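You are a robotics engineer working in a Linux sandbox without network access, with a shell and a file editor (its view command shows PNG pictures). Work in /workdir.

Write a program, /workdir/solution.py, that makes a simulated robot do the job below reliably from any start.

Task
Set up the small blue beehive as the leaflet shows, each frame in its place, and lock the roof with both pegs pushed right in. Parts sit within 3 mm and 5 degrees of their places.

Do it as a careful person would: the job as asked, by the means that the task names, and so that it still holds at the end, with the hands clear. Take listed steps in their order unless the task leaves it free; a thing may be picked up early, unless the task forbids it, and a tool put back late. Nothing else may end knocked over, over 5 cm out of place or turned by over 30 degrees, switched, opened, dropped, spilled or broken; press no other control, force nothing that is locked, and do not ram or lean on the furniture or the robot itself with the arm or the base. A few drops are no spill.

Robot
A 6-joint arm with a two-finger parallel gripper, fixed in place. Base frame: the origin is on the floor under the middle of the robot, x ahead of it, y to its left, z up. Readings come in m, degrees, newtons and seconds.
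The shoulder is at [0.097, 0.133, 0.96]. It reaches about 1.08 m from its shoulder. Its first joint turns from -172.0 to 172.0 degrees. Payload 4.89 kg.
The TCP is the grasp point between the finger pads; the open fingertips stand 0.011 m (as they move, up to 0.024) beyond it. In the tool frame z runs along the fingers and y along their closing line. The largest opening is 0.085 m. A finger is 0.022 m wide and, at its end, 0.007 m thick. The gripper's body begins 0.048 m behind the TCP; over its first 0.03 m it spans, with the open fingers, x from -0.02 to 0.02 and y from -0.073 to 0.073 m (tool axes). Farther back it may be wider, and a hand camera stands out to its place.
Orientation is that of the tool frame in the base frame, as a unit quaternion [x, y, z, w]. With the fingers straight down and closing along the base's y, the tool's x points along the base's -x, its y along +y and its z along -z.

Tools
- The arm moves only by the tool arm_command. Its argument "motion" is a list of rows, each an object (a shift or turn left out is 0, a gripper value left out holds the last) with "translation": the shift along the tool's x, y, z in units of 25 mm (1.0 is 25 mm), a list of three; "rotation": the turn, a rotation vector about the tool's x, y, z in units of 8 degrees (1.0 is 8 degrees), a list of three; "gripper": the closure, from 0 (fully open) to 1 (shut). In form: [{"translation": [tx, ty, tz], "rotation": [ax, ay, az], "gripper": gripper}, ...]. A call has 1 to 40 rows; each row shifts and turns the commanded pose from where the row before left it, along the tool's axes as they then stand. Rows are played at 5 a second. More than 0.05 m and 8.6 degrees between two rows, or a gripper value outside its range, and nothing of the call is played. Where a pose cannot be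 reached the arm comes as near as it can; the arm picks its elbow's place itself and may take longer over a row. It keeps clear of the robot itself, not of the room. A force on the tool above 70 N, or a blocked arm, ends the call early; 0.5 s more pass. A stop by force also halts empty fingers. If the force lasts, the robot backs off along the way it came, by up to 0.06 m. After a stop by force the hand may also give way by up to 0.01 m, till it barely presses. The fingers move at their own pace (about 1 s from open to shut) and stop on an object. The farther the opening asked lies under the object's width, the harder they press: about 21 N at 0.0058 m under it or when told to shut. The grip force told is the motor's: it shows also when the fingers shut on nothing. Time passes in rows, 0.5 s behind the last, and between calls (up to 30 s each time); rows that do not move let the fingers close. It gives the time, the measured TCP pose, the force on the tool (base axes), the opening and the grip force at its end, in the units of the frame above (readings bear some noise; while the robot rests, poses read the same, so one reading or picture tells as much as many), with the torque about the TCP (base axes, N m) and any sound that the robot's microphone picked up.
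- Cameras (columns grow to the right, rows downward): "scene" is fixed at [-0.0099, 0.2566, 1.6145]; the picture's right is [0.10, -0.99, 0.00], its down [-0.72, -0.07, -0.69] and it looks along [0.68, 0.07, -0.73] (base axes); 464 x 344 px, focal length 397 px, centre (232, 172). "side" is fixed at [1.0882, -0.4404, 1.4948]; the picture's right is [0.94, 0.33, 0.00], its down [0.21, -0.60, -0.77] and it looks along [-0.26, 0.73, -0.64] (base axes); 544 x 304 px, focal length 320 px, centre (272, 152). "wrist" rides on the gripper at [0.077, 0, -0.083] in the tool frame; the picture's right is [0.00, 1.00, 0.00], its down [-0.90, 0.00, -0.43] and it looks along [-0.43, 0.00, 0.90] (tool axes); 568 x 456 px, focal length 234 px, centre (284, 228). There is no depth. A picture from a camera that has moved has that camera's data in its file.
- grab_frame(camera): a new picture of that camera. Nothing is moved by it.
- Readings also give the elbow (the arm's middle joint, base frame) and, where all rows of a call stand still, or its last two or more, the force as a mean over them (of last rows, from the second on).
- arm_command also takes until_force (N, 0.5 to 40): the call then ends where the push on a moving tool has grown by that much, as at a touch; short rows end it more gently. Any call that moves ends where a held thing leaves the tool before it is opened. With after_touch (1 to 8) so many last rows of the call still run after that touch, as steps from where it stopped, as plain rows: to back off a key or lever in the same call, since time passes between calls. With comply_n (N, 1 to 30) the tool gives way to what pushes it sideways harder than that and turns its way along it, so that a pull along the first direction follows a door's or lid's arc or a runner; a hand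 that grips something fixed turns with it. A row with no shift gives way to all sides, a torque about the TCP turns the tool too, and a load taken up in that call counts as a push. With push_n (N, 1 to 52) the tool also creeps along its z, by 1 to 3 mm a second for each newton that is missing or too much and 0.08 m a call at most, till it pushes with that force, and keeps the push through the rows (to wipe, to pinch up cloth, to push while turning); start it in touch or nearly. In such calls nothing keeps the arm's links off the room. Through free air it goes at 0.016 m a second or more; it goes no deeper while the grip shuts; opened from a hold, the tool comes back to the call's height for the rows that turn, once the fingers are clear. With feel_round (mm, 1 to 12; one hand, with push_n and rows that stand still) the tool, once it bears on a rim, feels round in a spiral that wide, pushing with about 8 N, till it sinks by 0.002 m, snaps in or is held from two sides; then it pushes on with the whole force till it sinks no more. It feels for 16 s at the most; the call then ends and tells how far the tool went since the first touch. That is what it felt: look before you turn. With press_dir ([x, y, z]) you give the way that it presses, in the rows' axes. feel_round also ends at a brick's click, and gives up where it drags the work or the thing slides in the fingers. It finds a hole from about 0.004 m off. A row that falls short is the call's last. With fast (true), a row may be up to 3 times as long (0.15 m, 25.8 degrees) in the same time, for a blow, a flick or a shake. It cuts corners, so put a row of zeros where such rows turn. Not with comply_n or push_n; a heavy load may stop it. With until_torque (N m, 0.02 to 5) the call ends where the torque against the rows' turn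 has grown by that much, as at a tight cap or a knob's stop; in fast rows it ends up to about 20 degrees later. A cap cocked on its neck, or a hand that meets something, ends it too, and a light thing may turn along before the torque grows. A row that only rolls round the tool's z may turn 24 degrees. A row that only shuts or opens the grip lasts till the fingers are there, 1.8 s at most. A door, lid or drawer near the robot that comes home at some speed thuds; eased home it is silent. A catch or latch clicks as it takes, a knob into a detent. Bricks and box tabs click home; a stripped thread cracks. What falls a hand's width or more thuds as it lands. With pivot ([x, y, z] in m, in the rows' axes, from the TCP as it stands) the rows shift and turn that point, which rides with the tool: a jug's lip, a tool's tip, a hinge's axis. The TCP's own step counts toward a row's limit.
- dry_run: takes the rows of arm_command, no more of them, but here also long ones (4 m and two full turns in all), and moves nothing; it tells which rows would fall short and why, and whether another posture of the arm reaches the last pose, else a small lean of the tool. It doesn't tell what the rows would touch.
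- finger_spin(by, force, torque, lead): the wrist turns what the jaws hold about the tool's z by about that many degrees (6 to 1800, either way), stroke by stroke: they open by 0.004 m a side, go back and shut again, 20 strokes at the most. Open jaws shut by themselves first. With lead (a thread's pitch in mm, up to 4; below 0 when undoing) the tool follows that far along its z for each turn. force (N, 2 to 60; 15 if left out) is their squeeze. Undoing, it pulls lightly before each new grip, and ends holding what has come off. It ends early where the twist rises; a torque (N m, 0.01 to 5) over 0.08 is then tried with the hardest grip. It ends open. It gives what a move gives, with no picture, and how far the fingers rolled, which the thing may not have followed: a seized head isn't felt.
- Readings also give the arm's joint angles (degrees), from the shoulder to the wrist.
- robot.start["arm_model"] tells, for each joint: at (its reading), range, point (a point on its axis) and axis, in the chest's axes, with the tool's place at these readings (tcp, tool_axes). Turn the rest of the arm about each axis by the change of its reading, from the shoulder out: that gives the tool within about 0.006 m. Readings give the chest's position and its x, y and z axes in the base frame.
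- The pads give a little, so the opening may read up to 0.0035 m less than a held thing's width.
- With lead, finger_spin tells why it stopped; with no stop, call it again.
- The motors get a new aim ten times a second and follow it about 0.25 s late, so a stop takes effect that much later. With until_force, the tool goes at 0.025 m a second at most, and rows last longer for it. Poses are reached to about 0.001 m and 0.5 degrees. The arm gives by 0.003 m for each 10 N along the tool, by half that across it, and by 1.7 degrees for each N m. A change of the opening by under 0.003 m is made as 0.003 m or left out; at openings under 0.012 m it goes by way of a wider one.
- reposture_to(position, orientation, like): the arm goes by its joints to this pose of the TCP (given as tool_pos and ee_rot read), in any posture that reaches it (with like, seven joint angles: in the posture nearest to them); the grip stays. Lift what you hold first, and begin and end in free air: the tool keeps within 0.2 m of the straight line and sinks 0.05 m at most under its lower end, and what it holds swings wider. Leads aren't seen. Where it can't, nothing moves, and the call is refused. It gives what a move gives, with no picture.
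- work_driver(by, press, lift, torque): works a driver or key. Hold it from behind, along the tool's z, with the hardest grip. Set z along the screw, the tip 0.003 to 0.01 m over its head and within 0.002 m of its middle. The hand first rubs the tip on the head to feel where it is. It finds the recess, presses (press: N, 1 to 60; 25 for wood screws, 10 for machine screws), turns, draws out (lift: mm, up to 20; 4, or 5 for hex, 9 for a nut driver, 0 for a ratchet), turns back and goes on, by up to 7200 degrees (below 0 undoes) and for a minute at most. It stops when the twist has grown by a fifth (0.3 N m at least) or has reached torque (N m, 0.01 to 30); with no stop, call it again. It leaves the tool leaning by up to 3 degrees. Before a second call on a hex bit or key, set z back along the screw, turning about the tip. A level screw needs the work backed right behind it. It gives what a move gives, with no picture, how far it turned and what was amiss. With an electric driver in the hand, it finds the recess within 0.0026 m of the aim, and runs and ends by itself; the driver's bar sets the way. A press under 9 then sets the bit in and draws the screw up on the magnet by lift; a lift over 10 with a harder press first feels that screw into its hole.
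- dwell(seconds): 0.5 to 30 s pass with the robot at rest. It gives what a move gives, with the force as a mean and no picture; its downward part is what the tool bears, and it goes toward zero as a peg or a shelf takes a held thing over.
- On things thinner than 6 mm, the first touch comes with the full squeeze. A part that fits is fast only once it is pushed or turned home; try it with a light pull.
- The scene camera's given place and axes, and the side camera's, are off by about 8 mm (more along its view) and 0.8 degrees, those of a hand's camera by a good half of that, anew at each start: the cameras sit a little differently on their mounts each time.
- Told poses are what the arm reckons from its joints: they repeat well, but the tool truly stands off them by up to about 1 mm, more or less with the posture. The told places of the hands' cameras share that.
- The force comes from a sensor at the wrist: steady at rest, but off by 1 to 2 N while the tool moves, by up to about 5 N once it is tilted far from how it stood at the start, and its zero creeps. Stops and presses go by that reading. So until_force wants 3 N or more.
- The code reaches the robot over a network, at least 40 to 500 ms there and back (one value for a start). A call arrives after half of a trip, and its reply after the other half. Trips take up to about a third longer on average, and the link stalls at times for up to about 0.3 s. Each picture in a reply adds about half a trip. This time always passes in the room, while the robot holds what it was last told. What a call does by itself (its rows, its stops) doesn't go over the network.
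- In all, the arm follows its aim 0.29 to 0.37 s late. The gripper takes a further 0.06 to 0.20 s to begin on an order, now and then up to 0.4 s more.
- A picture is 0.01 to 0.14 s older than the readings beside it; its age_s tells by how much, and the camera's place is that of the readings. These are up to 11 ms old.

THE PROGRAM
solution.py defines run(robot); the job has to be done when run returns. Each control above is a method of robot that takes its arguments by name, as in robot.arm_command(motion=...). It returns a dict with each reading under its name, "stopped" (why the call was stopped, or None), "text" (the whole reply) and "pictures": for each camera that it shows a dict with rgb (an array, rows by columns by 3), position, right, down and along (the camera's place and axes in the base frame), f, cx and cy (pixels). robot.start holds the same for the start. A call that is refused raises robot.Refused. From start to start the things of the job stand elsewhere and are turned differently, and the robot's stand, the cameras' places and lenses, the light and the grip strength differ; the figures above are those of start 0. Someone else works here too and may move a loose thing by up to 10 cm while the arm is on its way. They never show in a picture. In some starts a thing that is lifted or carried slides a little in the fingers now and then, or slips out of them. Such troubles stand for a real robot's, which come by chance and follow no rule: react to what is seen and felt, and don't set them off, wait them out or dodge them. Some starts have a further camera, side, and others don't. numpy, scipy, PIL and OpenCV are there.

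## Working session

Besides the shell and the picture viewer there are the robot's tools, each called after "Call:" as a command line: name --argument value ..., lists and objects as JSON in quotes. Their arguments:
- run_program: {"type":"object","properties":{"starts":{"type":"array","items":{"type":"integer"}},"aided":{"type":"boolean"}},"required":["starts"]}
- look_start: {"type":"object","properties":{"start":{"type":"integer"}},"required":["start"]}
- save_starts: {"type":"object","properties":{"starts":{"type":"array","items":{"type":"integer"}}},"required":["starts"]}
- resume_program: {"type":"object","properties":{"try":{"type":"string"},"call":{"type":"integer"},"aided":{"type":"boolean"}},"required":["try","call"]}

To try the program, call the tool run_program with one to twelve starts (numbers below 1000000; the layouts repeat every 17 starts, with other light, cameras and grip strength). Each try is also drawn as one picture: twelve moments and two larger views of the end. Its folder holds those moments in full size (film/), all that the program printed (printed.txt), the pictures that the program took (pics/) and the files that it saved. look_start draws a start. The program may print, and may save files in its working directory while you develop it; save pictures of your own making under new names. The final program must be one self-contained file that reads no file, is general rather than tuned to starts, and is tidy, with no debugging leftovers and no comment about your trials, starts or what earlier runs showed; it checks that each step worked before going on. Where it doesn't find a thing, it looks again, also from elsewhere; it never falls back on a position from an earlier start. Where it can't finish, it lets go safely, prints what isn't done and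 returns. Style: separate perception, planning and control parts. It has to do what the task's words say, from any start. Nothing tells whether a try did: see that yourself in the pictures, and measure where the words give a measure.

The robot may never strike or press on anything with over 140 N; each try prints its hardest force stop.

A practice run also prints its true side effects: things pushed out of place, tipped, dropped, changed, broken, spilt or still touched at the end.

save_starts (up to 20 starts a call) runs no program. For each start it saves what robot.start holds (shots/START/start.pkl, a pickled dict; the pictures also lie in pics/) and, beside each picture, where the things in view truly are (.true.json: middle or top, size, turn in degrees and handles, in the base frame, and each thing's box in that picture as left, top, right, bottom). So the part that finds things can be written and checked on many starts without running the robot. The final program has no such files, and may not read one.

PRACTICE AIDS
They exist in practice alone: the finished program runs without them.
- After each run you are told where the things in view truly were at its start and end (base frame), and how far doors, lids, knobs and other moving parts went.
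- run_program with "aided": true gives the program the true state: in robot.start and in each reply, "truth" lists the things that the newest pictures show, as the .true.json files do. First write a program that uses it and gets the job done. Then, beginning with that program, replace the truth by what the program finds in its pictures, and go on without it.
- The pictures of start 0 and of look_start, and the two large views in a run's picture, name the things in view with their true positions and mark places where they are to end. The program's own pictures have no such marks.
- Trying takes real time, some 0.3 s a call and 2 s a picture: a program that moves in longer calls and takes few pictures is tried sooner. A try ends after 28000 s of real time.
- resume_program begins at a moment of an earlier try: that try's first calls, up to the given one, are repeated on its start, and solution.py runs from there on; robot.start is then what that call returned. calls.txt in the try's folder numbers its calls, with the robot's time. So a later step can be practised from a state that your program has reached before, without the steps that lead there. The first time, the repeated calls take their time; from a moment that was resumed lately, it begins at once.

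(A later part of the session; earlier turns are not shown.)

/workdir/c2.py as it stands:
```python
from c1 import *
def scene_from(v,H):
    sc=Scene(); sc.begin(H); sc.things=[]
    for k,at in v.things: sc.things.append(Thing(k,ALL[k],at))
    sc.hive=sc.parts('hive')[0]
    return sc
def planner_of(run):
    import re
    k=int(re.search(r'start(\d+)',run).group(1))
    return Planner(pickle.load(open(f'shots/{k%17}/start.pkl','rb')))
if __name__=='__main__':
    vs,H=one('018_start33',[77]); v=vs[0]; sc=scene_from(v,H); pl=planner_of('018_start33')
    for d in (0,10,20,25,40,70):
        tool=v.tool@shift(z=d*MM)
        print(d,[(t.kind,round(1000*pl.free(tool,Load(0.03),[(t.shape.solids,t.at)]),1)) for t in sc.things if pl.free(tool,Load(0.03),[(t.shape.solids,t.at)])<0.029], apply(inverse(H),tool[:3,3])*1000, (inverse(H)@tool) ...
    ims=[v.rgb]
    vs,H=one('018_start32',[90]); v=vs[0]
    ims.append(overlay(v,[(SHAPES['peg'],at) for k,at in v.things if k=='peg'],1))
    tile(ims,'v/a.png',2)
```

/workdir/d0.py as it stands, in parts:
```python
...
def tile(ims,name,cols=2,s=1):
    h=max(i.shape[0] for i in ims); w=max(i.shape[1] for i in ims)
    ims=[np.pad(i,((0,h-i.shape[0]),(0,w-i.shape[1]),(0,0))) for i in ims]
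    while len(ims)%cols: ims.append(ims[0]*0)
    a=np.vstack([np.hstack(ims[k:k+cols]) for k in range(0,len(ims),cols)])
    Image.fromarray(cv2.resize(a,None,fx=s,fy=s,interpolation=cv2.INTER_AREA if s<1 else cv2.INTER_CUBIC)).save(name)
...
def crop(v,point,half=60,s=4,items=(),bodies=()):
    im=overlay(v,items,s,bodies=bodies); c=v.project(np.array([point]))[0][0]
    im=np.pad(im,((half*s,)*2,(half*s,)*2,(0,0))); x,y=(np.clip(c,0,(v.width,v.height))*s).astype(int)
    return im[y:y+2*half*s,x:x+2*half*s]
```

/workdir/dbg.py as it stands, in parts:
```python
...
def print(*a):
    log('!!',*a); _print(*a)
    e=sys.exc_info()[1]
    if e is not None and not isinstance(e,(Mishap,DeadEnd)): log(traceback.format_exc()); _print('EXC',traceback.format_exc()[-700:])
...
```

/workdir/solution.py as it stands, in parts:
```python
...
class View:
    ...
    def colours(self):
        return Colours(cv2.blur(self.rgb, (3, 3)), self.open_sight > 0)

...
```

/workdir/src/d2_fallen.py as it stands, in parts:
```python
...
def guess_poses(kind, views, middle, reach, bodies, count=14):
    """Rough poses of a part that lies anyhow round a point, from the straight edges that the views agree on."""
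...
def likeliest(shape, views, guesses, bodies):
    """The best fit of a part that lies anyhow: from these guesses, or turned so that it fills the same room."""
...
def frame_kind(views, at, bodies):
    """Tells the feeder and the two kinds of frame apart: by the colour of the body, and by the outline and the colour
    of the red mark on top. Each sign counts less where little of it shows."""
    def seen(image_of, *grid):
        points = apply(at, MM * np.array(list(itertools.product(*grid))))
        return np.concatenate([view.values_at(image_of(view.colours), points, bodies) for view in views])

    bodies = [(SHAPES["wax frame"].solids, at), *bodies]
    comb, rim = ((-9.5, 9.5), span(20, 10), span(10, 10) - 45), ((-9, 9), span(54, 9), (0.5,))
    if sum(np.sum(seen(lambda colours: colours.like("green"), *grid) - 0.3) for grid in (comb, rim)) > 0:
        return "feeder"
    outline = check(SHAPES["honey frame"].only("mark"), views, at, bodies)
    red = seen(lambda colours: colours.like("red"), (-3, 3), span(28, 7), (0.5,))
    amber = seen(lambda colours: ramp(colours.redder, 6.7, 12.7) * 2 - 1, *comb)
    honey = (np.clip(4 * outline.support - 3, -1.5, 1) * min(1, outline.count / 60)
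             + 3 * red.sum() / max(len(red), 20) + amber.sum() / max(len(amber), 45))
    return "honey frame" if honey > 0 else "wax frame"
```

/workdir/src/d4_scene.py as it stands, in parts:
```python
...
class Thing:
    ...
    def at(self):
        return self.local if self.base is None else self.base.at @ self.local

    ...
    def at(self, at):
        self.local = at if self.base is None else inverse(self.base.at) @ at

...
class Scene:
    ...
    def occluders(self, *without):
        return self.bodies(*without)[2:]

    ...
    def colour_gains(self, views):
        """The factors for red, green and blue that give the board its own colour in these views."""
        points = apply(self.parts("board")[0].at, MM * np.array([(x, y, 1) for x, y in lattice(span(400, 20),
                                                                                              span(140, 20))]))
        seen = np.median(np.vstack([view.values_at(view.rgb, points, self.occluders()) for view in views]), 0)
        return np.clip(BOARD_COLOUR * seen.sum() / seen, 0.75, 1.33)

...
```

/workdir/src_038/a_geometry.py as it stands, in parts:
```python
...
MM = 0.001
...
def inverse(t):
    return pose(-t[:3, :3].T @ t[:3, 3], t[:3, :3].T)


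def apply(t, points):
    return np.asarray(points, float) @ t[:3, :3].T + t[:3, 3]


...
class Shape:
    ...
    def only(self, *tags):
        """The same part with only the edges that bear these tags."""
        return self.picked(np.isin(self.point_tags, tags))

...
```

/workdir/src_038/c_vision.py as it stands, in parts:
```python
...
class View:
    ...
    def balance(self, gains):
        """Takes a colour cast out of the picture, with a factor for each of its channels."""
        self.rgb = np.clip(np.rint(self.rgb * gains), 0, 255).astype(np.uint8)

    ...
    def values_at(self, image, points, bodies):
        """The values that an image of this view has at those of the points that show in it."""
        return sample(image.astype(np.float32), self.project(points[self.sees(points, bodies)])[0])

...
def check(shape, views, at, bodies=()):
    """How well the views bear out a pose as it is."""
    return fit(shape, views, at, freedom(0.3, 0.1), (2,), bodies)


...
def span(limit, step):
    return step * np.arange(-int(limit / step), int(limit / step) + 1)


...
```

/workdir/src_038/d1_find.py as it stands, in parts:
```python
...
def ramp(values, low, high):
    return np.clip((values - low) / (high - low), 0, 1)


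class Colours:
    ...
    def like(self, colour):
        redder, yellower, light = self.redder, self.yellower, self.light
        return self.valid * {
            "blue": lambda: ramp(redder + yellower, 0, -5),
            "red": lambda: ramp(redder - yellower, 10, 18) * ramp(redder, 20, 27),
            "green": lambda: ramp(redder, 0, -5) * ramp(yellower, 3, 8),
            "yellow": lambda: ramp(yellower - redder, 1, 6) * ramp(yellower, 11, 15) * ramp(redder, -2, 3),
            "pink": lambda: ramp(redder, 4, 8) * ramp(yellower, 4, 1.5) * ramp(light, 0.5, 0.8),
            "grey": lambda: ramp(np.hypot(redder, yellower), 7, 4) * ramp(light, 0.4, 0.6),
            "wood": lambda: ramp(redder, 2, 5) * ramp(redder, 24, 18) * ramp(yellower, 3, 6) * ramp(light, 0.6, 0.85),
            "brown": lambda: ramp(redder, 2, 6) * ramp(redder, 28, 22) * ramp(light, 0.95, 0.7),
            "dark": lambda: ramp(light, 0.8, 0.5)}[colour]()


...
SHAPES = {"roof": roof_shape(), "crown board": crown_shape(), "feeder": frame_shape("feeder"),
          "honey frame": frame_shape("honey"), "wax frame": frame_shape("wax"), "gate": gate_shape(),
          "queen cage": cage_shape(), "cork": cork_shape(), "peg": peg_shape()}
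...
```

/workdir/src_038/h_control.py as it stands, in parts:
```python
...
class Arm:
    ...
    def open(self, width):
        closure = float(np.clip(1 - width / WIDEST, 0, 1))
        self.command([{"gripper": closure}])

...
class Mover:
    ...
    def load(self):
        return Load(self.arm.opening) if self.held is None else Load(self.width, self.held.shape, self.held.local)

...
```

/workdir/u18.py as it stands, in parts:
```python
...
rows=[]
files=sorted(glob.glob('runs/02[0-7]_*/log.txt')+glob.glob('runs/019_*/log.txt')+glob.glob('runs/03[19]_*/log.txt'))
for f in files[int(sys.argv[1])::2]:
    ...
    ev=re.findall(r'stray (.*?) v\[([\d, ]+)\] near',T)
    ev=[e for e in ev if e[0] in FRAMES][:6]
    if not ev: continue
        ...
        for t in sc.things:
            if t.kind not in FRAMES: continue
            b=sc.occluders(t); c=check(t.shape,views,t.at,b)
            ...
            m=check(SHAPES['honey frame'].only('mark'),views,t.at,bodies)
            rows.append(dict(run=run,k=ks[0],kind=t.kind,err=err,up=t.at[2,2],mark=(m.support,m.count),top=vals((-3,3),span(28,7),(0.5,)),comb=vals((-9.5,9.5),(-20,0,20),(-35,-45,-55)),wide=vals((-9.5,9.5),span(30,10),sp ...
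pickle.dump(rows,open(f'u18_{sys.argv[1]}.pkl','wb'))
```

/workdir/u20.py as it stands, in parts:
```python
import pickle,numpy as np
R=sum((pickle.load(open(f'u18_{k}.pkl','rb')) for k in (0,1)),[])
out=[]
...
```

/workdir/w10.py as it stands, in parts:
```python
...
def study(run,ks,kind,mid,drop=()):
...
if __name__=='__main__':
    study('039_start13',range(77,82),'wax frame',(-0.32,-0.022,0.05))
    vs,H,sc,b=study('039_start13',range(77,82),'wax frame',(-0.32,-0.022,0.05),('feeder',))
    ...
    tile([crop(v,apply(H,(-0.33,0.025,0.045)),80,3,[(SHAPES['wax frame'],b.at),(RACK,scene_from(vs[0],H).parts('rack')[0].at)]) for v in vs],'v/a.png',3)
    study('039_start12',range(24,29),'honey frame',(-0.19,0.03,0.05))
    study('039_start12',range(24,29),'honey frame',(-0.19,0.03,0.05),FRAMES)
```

```bash
cd /workdir; cut -c1-170 runs/040_start12/log.txt | grep -v "trim\|track_held" | head -70; echo; cut -c1-170 runs/041_start13/log.txt | grep -v "trim\|track_held" | head -50
```

```text
== honey frame in slot 1 #0 t=0
   stray honey frame v[0, 1, 2, 3, 4] near [  0. -16.] None
   stray honey frame v[5, 6, 7, 8, 9] near [-0. 90.] None
   stray honey frame v[10, 11, 12, 13, 14] near [   0. -140.] None
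   stray honey frame v[15, 16, 17, 18, 19] near [220.  90.] None
   stray honey frame v[20, 21, 22, 23, 24] near [-220.   90.] None
   stray honey frame v[20, 21, 22, 23, 24] near [-220.   90.] [-199.   35.   61.] tilt 23
   refit honey frame v[20, 21, 22, 23, 24, 25, 26, 27] True d=[0.1 -0.0 0.2 -0.0 0.0 0.0] 0.92/1827 0.92/1826 0.64/1341 0.64/1341 0.92/1826 0.92/1826 0.94/1749
   stray wax frame v[20, 21, 22, 23, 24] near [-220.   90.] None
   plan honey frame in slot 1 z1.0 cost 3.1 w22 open36 at [-182.1 36.1 100.1 -36.1 -1.0 -174.4]
   track honey frame v[28] True d=[-0.1 0.0 0.2 -0.0 -0.0 0.0] 0.99/165
   #69 feel True left=[-0.4 0.8 0.8 -0.2 -0.2 -0.2] F=[-1.5  0.1 -0.1] M=[-0.01 -0.17 -0.07]
   track honey frame v[29] True d=[0.1 -0.4 0.4 -0.0 -0.0 0.1] 0.98/173
   #71 feel True left=[-0.0 0.7 0.4 -0.2 -0.1 -0.3] F=[-1.5  0.  -0.1] M=[ 0.01 -0.15 -0.07]
   track honey frame v[30] True d=[-0.0 -0.1 0.1 0.0 -0.0 0.0] 0.97/173
   #73 shut 21.9
   #74 feel True left=[-0.7 0.7 0.4 0.0 0.0 0.0] F=[-1.6  0.3 -1.2] M=[-0.05 -0.16 -0.07]
   track hive v[31] True d=[-0.3 -0.4 0.1 -0.0 -0.0 0.0] 0.91/612
   track hive v[32] True d=[0.1 0.1 0.1 -0.0 0.0 0.0] 0.87/554
   #84 feel True left=[-0.4 -0.4 0.8 -0.0 0.1 0.2] F=[-0.3  0.2 -1.1] M=[-0.03 -0.04 -0.01]
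   track hive v[33] True d=[-0.2 0.3 -0.0 0.0 0.0 0.0] 0.85/686
   track_placed honey frame v[33] True d=[-0.1 -0.2 0.3 0.2 -0.1 -0.4] 1.00/153
   let_go True off=[-0.1 -0.2 0.3 0.2 -0.1 -0.4]
== honey frame in slot 4 #87 t=444
   plan honey frame in slot 4 z1.0 cost 0.0 w22 open36 at [-321.0 30.4 97.4 -0.0 -0.0 0.0]
   track honey frame v[34] True d=[-0.1 0.3 -0.2 -0.0 -0.0 -0.0] 1.00/154
   #92 feel True left=[-0.9 -1.3 1.2 -0.0 -0.2 0.1] F=[-0.1  0.1  0.1] M=[-0.01 -0.01  0.  ]
   track honey frame v[35] True d=[0.5 -0.1 -0.3 -0.0 0.0 0.1] 1.00/154
   #94 feel True left=[-1.0 -0.5 0.6 -0.0 -0.2 0.0] F=[-0.2  0.1  0.1] M=[-0.01 -0.02  0.  ]
   track honey frame v[36] True d=[-0.3 0.1 -0.2 -0.0 -0.0 -0.0] 1.00/154
   #96 shut 21.9
   #97 feel True left=[-1.3 -0.9 -0.5 0.0 0.0 0.0] F=[-0.1 -0.3 -1.4] M=[ 0.04 -0.02 -0.01]
   track hive v[37] True d=[0.1 -0.6 0.3 -0.0 -0.0 -0.1] 0.96/556
   track hive v[38] True d=[0.2 -0.2 -0.4 0.0 0.0 0.1] 0.90/568
   #105 stopped=stopped in row 20: the force on the tool changed by as much as was asked; the commanded pose now lies on the row's line, as far along as the tool got F=[-
   #105 feel False left=[0.3 -0.2 6.6 -0.0 -0.2 0.1] F=[-0.3  0.  -0.3] M=[ 0.03 -0.08  0.  ]
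   track hive v[39] True d=[-0.0 0.4 0.1 0.0 -0.0 -0.1] 0.91/608
   track_placed honey frame v[39] True d=[0.3 -0.3 0.4 0.1 0.1 0.3] 1.00/153
   let_go True off=[0.3 -0.3 0.4 0.1 0.1 0.3]
== wax frame in slot 2 #108 t=487
   stray wax frame v[40, 41, 42, 43, 44] near [  0. -17.] None
   stray wax frame v[45, 46, 47, 48, 49] near [-0. 90.] None
   stray wax frame v[50, 51, 52, 53, 54] near [   0. -140.] None
   stray wax frame v[55, 56, 57, 58, 59] near [220.  90.] None
   stray wax frame v[60, 61, 62, 63, 64] near [-220.   90.] None
   stray wax frame v[65, 66, 67, 68, 69] near [ 220. -140.] None
   stray wax frame v[70, 71, 72, 73, 74] near [-220. -140.] None
   stray wax frame v[75, 76, 77, 78, 79] near [440.  90.] None
   stray wax frame v[80, 81, 82, 83, 84] near [-440.   90.] None
   stray wax frame v[85, 86, 87, 88, 89] near [ 440. -140.] None
   stray wax frame v[90, 91, 92, 93, 94] near [-440. -140.] None
   stray wax frame v[95, 96, 97, 98, 99] near [  0. -17.] None
   stray wax frame v[100, 101, 102, 103, 104] near [-0. 90.] None
   stray wax frame v[105, 106, 107, 108, 109] near [   0. -140.] None
   stray wax frame v[110, 111, 112, 113, 114] near [220.  90.] None
   stray wax frame v[115, 116, 117, 118, 119] near [-220.   90.] None
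   stray wax frame v[120, 121, 122, 123, 124] near [ 220. -140.] None
   stray wax frame v[125, 126, 127, 128, 129] near [-220. -140.] None
   stray wax frame v[130, 131, 132, 133, 134] near [440.  90.] None
   stray wax frame v[135, 136, 137, 138, 139] near [-440.   90.] None
   stray wax frame v[140, 141, 142, 143, 144] near [ 440. -140.] None
   stray wax frame v[145, 146, 147, 148, 149] near [-440. -140.] None
!! gave up (the wax frame was not found); not done: wax frame in slot 2, wax frame in slot 3, feeder in slot 5, pegs pushed right in

== wax frame in slot 3 #0 t=0
   stray wax frame v[0, 1, 2, 3, 4] near [  0. -17.] None
   stray wax frame v[5, 6, 7, 8, 9] near [ 0. 90.] None
   stray wax frame v[10, 11, 12, 13, 14] near [   0. -140.] None
   stray wax frame v[15, 16, 17, 18, 19] near [220.  90.] None
   stray wax frame v[20, 21, 22, 23, 24] near [-220.   90.] [-328.   26.   42.] tilt 79
   refit wax frame v[20, 21, 22, 23, 24, 25, 26, 27] True d=[1.7 1.0 -1.4 1.3 0.7 179.3] 0.73/1083 0.73/1083 0.66/1112 0.66/1112 0.74/1084 0.73/1084 0.75/1004
   plan None
   plan aside z1.0 cost 0.0 w22 open36
   blocker feeder
   plan aside z1.0 cost 0.0 w22 open36
   track feeder v[28] True d=[4.0 0.6 -0.2 -0.0 0.0 1.3] 0.54/98 0.94/100 1.00/98 0.94/100
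   plan aside z1.0 cost 0.0 w22 open36
   track feeder v[29] True d=[0.4 -0.2 0.0 -0.0 0.0 -0.0] 1.00/98
   #72 feel True left=[-0.4 -0.3 0.1 -0.1 -0.1 0.1] F=[ 0.7 -0.3 -1.2] M=[0.08 0.07 0.05]
   track feeder v[30] True d=[-0.1 0.1 0.2 -0.0 -0.0 0.0] 1.00/98
   #74 shut 22.0
   #75 feel True left=[-0.3 -0.2 0.6 0.0 0.0 0.0] F=[ 0.4  0.2 -2. ] M=[0.   0.04 0.  ]
   #80 stopped=stopped in row 19: the force on the tool changed by as much as was asked; the commanded pose now lies on the row's line, as far along as the tool got F=[ 0
   #80 feel False left=[0.1 -0.4 6.5 0.0 0.0 0.1] F=[ 0.1 -0.2 -0.5] M=[-0.01  0.03  0.01]
   track feeder v[32] True d=[-0.6 0.7 0.0 -0.0 -0.0 0.2] 1.00/102
   let_go False off=[-0.6 0.7 0.0 -0.0 -0.0 0.2]
== wax frame in slot 3 #83 t=906
   plan None
   plan aside None
   plan_nudge None
   plan_shove None
   plan_drag [-69.   0.  -0.]
   #84 shut 0.0
   track wax frame v[33] True d=[0.4 1.2 -3.7 -0.1 -0.0 -0.0] 0.47/177 0.67/144 0.67/147 0.57/155
   #87 stopped=stopped in row 10: the force on the tool changed by as much as was asked; the commanded pose now lies on the row's line, as far along as the tool got F=[ 0
   #87 feel False left=[0.0 -0.5 5.5 -0.1 0.1 0.1] F=[ 0.8  0.5 -1. ] M=[0.01 0.07 0.04]
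   #88 feel True left=[-0.2 -0.3 2.6 -0.1 0.1 0.1] F=[0.8 0.6 3.9] M=[0.   0.03 0.03]
   refit wax frame v[34, 35, 36] False d=[0.0 0.0 0.0 0.0 0.0 0.0] 0.22/673 0.23/715 0.20/738 0.20/738 0.28/712 0.28/712
   stray wax frame v[37, 38, 39, 40, 41] near [-402.   23.] [-331.   25.   43.] tilt 84
   refit wax frame v[37, 38, 39, 40, 41, 42, 43, 44] True d=[0.3 0.1 0.2 0.0 0.0 -0.0] 0.87/1765 0.89/1779 0.72/1632 0.71/1632 0.89/1779 0.89/1779 0.87/1643
!! wax frame in slot 3: the hand cannot get at the wax frame
== wax frame in slot 3 #112 t=1040
   plan wax frame on the board z-0.2 cost 10.3 w14 open22 at [-289.1 31.1 46.9 -31.7 78.2 -23.1]
   track wax frame v[45] True d=[0.2 -0.2 0.1 -0.2 -0.1 -0.0] 0.83/90
   #117 feel True left=[0.1 -0.8 -0.6 0.2 0.0 0.2] F=[ 0.4  0.6 -0.9] M=[ 0.01 -0.02  0.02]
   track wax frame v[46] None d=[0.0 0.0 0.0 0.0 0.0 0.0] 1.00/15
   #119 shut 13.3
   #120 feel True left=[0.6 -0.5 -1.1 -0.0 -0.1 0.0] F=[ 0.9  0.8 -2.2] M=[ 0.02 -0.09 -0.09]
   #127 stopped=stopped in row 18: the force on the tool changed by as much as was asked; the commanded pose now lies on the row's line, as far along as the tool got F=[ 
   #127 feel False left=[-1.3 -2.7 6.7 -0.2 -0.2 -0.2] F=[ 0.4  0.2 -0.3] M=[-0.02  0.04  0.04]
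   track wax frame v[49] False d=[0.0 0.0 0.0 0.0 0.0 0.0] 0.48/205 0.51/132 0.36/76 0.44/216 0.45/76
   refit wax frame v[50, 51, 52] False d=[0.0 0.0 0.0 0.0 0.0 0.0] 0.25/714 0.27/708 0.28/700 0.28/700 0.28/706 0.28/706
   stray wax frame v[53, 54, 55, 56, 57] near [   0. -165.] [ -13. -151.   54.] tilt 81
   refit wax frame v[53, 54, 55, 56, 57, 58, 59, 60] True d=[-0.2 -1.1 0.2 0.0 0.2 -0.0] 0.89/1552 0.90/1551 0.57/1536 0.57/1536 0.90/1551 0.90/1551 0.89/1526
```

```bash
cd /workdir && cat > w13.py <<'E'
from w10 import *
vs,H,sc,b=study('040_start12',range(60,65),'wax frame',(-0.22,0.09,0.05))
print([ (o['name'],(apply(inverse(H),o['centre'])*1000).round(),o['yaw'],o.get('tilt')) for v in vs[:1] for o in v.truth if 'frame' in o['name']])
vs2,_=one('040_start12',[115])
tile([crop(v,apply(H,(-0.184,0.034,0.02)),70,3) for v in vs+vs2],'v/a.png',3)
E
python w13.py
```

```text
040_start12 14 2.383354902267456
[-184.   33.   11.] 0.93 768 False [('board', np.float64(-0.3))]
[-184.   33.   11.] 0.93 768 False [('board', np.float64(-0.3))]
[-184.   33.   11.] 0.93 768 False [('board', np.float64(-0.2))]
[-184.   33.   11.] 0.93 768 False [('board', np.float64(-0.3))]
[-184.   33.   11.] 0.93 768 False [('board', np.float64(-0.3))]
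[-184.   33.   11.] 0.93 767 False [('board', np.float64(-0.2))]
[-184.   33.   11.] 0.93 768 False [('board', np.float64(-0.3))]
[-184.   33.   11.] 0.93 768 False [('board', np.float64(-0.3))]
best 0.9308996088657105 767 [-184.41   33.31   10.92] honey frame
[('red-marked honey frame', array([37., -0., 67.]), -45.0, 0), ('pale wax frame', array([-184.,   34.,   10.]), -41.0, 88), ('pale wax frame', array([-367.,   31.,   54.]), -45.0, 0), ('red-marked honey frame', array([-72.,   0.,  67.]), -46.0, 0), ('frame feeder', array([-274.,   30.,   54.]), -45.0, 0)]
```

View /workdir/v/a.png

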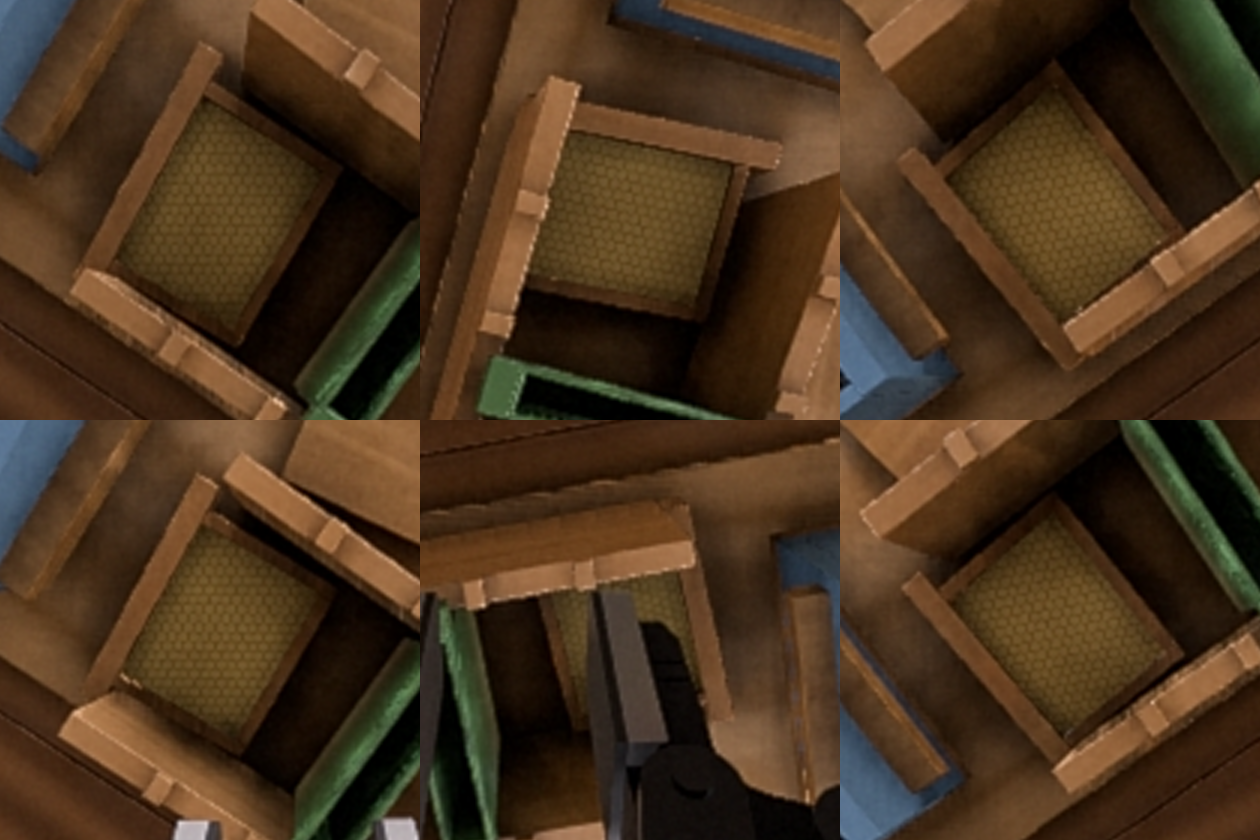

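```bash
cd /workdir && sed -i "s/wide=vals((-9.5,9.5),span(30,10),span(20,10)-47)/wide=vals((-9.5,9.5),span(20,10),span(10,10)-45),bar=vals((-11.5,11.5),span(40,10),(-6,)),rim=vals((-9.5,9.5),(-44,44),span(24,8)-45)/; s/03\[19\]_\*\/log.txt'))/03[19]_*\/log.txt'))/; s/if e\[0\] in FRAMES\]\[:6\]/if e[0] in FRAMES][:8]/; s/if t.kind not in FRAMES: continue/if t.kind not in FRAMES or t.kind=='feeder' or t.at[2,2]>0.995: continue/" u18.py && (python u18.py 0 & python u18.py 1; wait); cat > w14.py <<'E'
from w10 import *
R=sum((pickle.load(open(f'u18_{k}.pkl','rb')) for k in (0,1)),[])
for run,base,ks,pt in (('040_start12','039_start12',range(60,65),(-0.22,0.09,0.05)),('039_start13','039_start13',range(77,82),(-0.32,-0.022,0.05))):
  for bal in (0,1):
    views,H=one(run,ks); sc=scene_from(views[0],H); g=sc.colour_gains(one(base,range(7,16))[0])
    if bal:
        for v in views: v.balance(g)
    b=likeliest(SHAPES['wax frame'],views,guess_poses('wax frame',views,apply(H,pt),0.25,sc.bodies()),sc.occluders()); at=b.at
    bodies=[(SHAPES['wax frame'].solids,at),*sc.occluders()]; cols=[v.colours for v in views]
    def vals(xs,ys,zs):
        p=apply(at,MM*np.array(list(itertools.product(xs,ys,zs))))
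        return np.vstack([np.column_stack([v.values_at(im,p,bodies) for im in (c.redder,c.yellower,c.light,c.like('red'))]) for v,c in zip(views,cols)])
    m=check(SHAPES['honey frame'].only('mark'),views,at,bodies)
    R.append(dict(run=run+f' bal{bal}',k=0,kind='wax frame',err=0,up=at[2,2],mark=(m.support,m.count),wide=vals((-9.5,9.5),span(20,10),span(10,10)-45),bar=vals((-11.5,11.5),span(40,10),(-6,)),fk=frame_kind(views,at,sc.occluders())))
for r in sorted(R,key=lambda r:r['kind']):
    f=lambda a:'%3d '%len(a)+' '.join('%5.1f'%x for x in np.median(a,0)[:3])+' hue %3.0f'%np.degrees(np.arctan2(*np.median(a,0)[1::-1])) if len(a) else '-'
    print('%-18s'%r['run'],'%3d'%r['k'],r['kind'][:3],r['fk'][:3],'%4s'%(r['err'] and round(r['err'])),'up %5.2f'%r['up'],'mark %.2f/%3d'%r['mark'],'comb',f(r['wide']),'bar',f(r['bar']))
E
python w14.py
```

```text
019_start49         31 hon hon None up -0.01 mark 0.00/  0 comb  65  21.1  26.5   0.8 hue  51 bar  37   6.6   5.2   1.4 hue  38
019_start49         47 hon hon None up  0.15 mark 1.00/101 comb  56  13.9  12.5   0.7 hue  42 bar  36   5.7   3.0   1.2 hue  28
019_start49         63 hon hon None up  0.86 mark 1.00/263 comb  60  18.0  22.2   0.8 hue  51 bar  53   4.5   2.4   1.4 hue  28
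021_start62         52 hon hon    2 up  0.83 mark 0.99/275 comb  60  13.8  11.3   0.5 hue  39 bar  52   9.0   7.3   0.7 hue  39
023_start64         40 hon hon    2 up  0.85 mark 0.99/234 comb  59  14.6  13.8   0.6 hue  43 bar  51   6.2   4.1   0.9 hue  34
031_start3          28 hon hon    2 up  0.99 mark 1.00/224 comb  60  18.6  17.8   0.4 hue  44 bar  39  11.7  10.3   0.6 hue  41
031_start5          19 hon hon    3 up  0.99 mark 1.00/239 comb  57  17.9  13.4   0.2 hue  37 bar  37  11.7  10.7   0.5 hue  42
020_start54         24 hon hon    2 up  0.97 mark 1.00/221 comb  38  10.8   8.9   0.5 hue  40 bar  62   9.3   8.0   0.7 hue  40
020_start54         34 hon hon    1 up  0.97 mark 1.00/255 comb  73   8.1   8.4   0.1 hue  46 bar  41  11.3  10.7   0.6 hue  43
020_start54         63 hon hon    2 up  0.79 mark 0.99/280 comb  35   9.9   8.6   0.6 hue  41 bar  70   6.7   5.0   0.8 hue  37
020_start56         45 hon hon    1 up  0.73 mark 1.00/236 comb  60  22.9  28.4   0.5 hue  51 bar  37   8.0   7.1   1.0 hue  42
020_start62         24 hon hon    2 up  0.96 mark 0.97/218 comb  15  22.5  21.4   0.4 hue  44 bar  62  10.0   8.4   0.7 hue  40
031_start6          18 hon hon    1 up  0.98 mark 1.00/224 comb  30  17.3  12.2   0.3 hue  35 bar  57   8.8   7.2   0.7 hue  39
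019_start49         87 wax wax None up  0.15 mark 0.04/ 53 comb  65   8.5  15.8   0.4 hue  62 bar  27  12.4  10.5   0.4 hue  40
021_start55         44 wax wax    2 up  0.90 mark 0.00/243 comb  46   6.0  12.9   0.4 hue  65 bar  38  11.0  10.3   0.6 hue  43
021_start62         71 wax wax    2 up  0.12 mark 0.00/  0 comb  74   7.5  14.4   0.6 hue  62 bar  38  14.3  10.7   0.4 hue  37
023_start68         48 wax wax    1 up  0.93 mark 0.00/239 comb  63   8.4  14.6   0.5 hue  60 bar  37  14.0  12.1   0.6 hue  41
031_start11         68 wax wax    1 up  0.02 mark 0.54/ 52 comb  64   7.3  13.4   0.8 hue  61 bar  25  11.6  10.9   0.6 hue  43
031_start5          55 wax wax    1 up  0.80 mark 0.00/231 comb  57   5.0  10.5   0.7 hue  64 bar  34   7.0   6.1   0.8 hue  41
039_start13         61 wax wax    2 up  0.18 mark 0.54/224 comb  75   3.3   6.9   1.3 hue  64 bar  45   9.7   8.9   1.0 hue  42
039_start20         46 wax wax    4 up  0.99 mark 0.00/247 comb  49   9.4   8.3   0.4 hue  41 bar  54   9.3   8.0   0.6 hue  41
019_start48        105 wax wax None up  0.02 mark 0.62/251 comb  64   7.1  14.8   0.7 hue  64 bar  41  11.8  10.9   0.7 hue  43
020_start56         85 wax wax    1 up  0.16 mark 0.55/224 comb  75   2.8   6.7   1.3 hue  68 bar  38   7.9   6.9   1.1 hue  41
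020_start58         61 wax wax    2 up  0.03 mark 0.59/ 56 comb  60   3.0   5.7   1.3 hue  63 bar  37   7.4   6.3   1.1 hue  40
021_start57         54 wax wax    1 up  0.77 mark 0.00/224 comb  33   5.2   8.8   1.0 hue  59 bar  57   7.5   6.2   1.0 hue  40
023_start73         68 wax wax    1 up  0.70 mark 0.00/264 comb  65   4.9   9.5   1.1 hue  63 bar  41   8.8   8.2   1.0 hue  43
031_start0          33 wax wax    0 up  0.91 mark 0.00/278 comb  62   6.0  12.4   0.6 hue  64 bar  41  10.5  11.4   0.7 hue  47
031_start0          43 wax wax    0 up  0.91 mark 0.00/192 comb  31  15.1  12.0   0.5 hue  38 bar  61  11.4  10.3   0.7 hue  42
031_start0          62 wax wax    0 up  0.15 mark 0.00/  0 comb  75   8.3  16.7   0.7 hue  64 bar  38  16.0  15.8   0.6 hue  45
031_start2          56 wax hon   51 up  0.80 mark 1.00/237 comb  50  23.4  24.2   0.6 hue  46 bar  36  11.0   9.8   1.0 hue  42
031_start2          64 wax hon   51 up  0.80 mark 1.00/168 comb  58  24.3  21.8   0.5 hue  42 bar  34   7.4   6.7   1.1 hue  42
031_start2          69 wax hon   51 up  0.80 mark 0.97/278 comb  60  17.0  14.1   0.6 hue  40 bar  53   9.1   7.4   0.9 hue  39
031_start4          63 wax wax    1 up -0.64 mark 0.00/  0 comb  63   6.3  11.3   0.9 hue  61 bar  38  12.8   9.3   0.3 hue  36
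039_start21         94 wax wax    1 up  0.80 mark 0.00/218 comb  33   3.9   6.8   1.2 hue  60 bar  50   4.3   1.7   1.2 hue  22
040_start12 bal0     0 wax hon    0 up  0.03 mark 0.00/  0 comb  60  10.7  16.6   0.7 hue  57 bar  42  15.7  12.6   0.8 hue  39
040_start12 bal1     0 wax wax    0 up  0.03 mark 0.00/  0 comb  60   7.1  15.2   0.7 hue  65 bar  42  12.1  11.0   0.8 hue  42
039_start13 bal0     0 wax wax    0 up  0.11 mark 0.72/112 comb  70   5.0  10.3   1.1 hue  64 bar  33  12.4  13.0   0.8 hue  46
039_start13 bal1     0 wax wax    0 up  0.11 mark 0.72/112 comb  70   5.2   9.8   1.1 hue  62 bar  33  12.7  12.3   0.8 hue  44
```

```bash
cd /workdir && python - <<'E'
p='src/d2_fallen.py'; s=open(p).read()
s=s.replace('''    amber = seen(lambda colours: ramp(colours.redder, 6.7, 12.7) * 2 - 1, *comb)
''','''    amber = seen(lambda colours: colours.like("amber"), *comb) * 2 - 1
''')
open(p,'w').write(s)
p='src/d1_find.py'; s=open(p).read()
s=s.replace('''            "pink": lambda''','''            "amber": lambda: ramp(np.degrees(np.arctan2(yellower, redder)), 60, 50),
            "pink": lambda''')
open(p,'w').write(s)
E
python w14.py | tail -4; sed -i "s/ or t.kind=='feeder' or t.at\[2,2\]>0.995: continue/: continue/" u18.py; (python u18.py 0 & python u18.py 1; wait); python u19.py 2>/dev/null | head -1; awk 'length>120' src/*.py; python build.py; rm -rf src_041; cp -r src src_041; cp solution.py solution_041.py; python -m pyflakes solution.py 2>&1 | head; wc -l solution.py; grep -n "truth\|pickle\|open(\|DROP" solution.py | head; sed -n 1,40p solution.py
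```

```text
040_start12 bal0     0 wax wax    0 up  0.03 mark 0.00/  0 comb  60  10.7  16.6   0.7 hue  57 bar  42  15.7  12.6   0.8 hue  39
040_start12 bal1     0 wax wax    0 up  0.03 mark 0.00/  0 comb  60   7.1  15.2   0.7 hue  65 bar  42  12.1  11.0   0.8 hue  42
039_start13 bal0     0 wax wax    0 up  0.11 mark 0.72/112 comb  70   5.0  10.3   1.1 hue  64 bar  33  12.4  13.0   0.8 hue  46
039_start13 bal1     0 wax wax    0 up  0.11 mark 0.72/112 comb  70   5.2   9.8   1.1 hue  62 bar  33  12.7  12.3   0.8 hue  44
767 wrong [('021_start52', 41, 'honey frame', 'wax frame', 1), ('031_start2', 56, 'wax frame', 'honey frame', 51), ('031_start2', 64, 'wax frame', 'honey frame', 51), ('031_start2', 69, 'wax frame', 'honey frame', 51)]
python3.13: No module named pyflakes
2882 solution.py
2237:    def open(self, width):
2242:        self.open(0.0)
2312:        self.arm.open(self.width + 4 * MM)
2584:            self.arm.open(taking.opening)
2609:            self.arm.open(taking.opening)
"""Sets up the small beehive as its leaflet shows and locks the roof with two pegs.

Parts of the program:
  geometry    poses and convex solids
  shapes      the measures of the kit's parts and of the hand
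  perception  finds the parts in pictures and fits their shapes to the edges seen
  planning    reach, clearance, and the choice of grips and viewpoints
  control     arm and gripper moves, each checked against the readings
  job         the leaflet's steps, in their order

Lengths are in metres, angles in degrees, and poses are 4 x 4 matrices.
"""
import collections
import contextlib
import copy
import functools
import itertools

import cv2
import numpy as np
from scipy.optimize import least_squares
from scipy.spatial import ConvexHull, cKDTree
from scipy.spatial.transform import Rotation

# ======================================================================================
# Geometry
# ======================================================================================

MM = 0.001
X, Y, Z = np.eye(3)


def unit(v):
    v = np.asarray(v, float)
    return v / np.maximum(np.linalg.norm(v, axis=-1, keepdims=True), 1e-12)


def pose(position=(0, 0, 0), rotation=None):
    out = np.eye(4)
    out[:3, 3] = position
```

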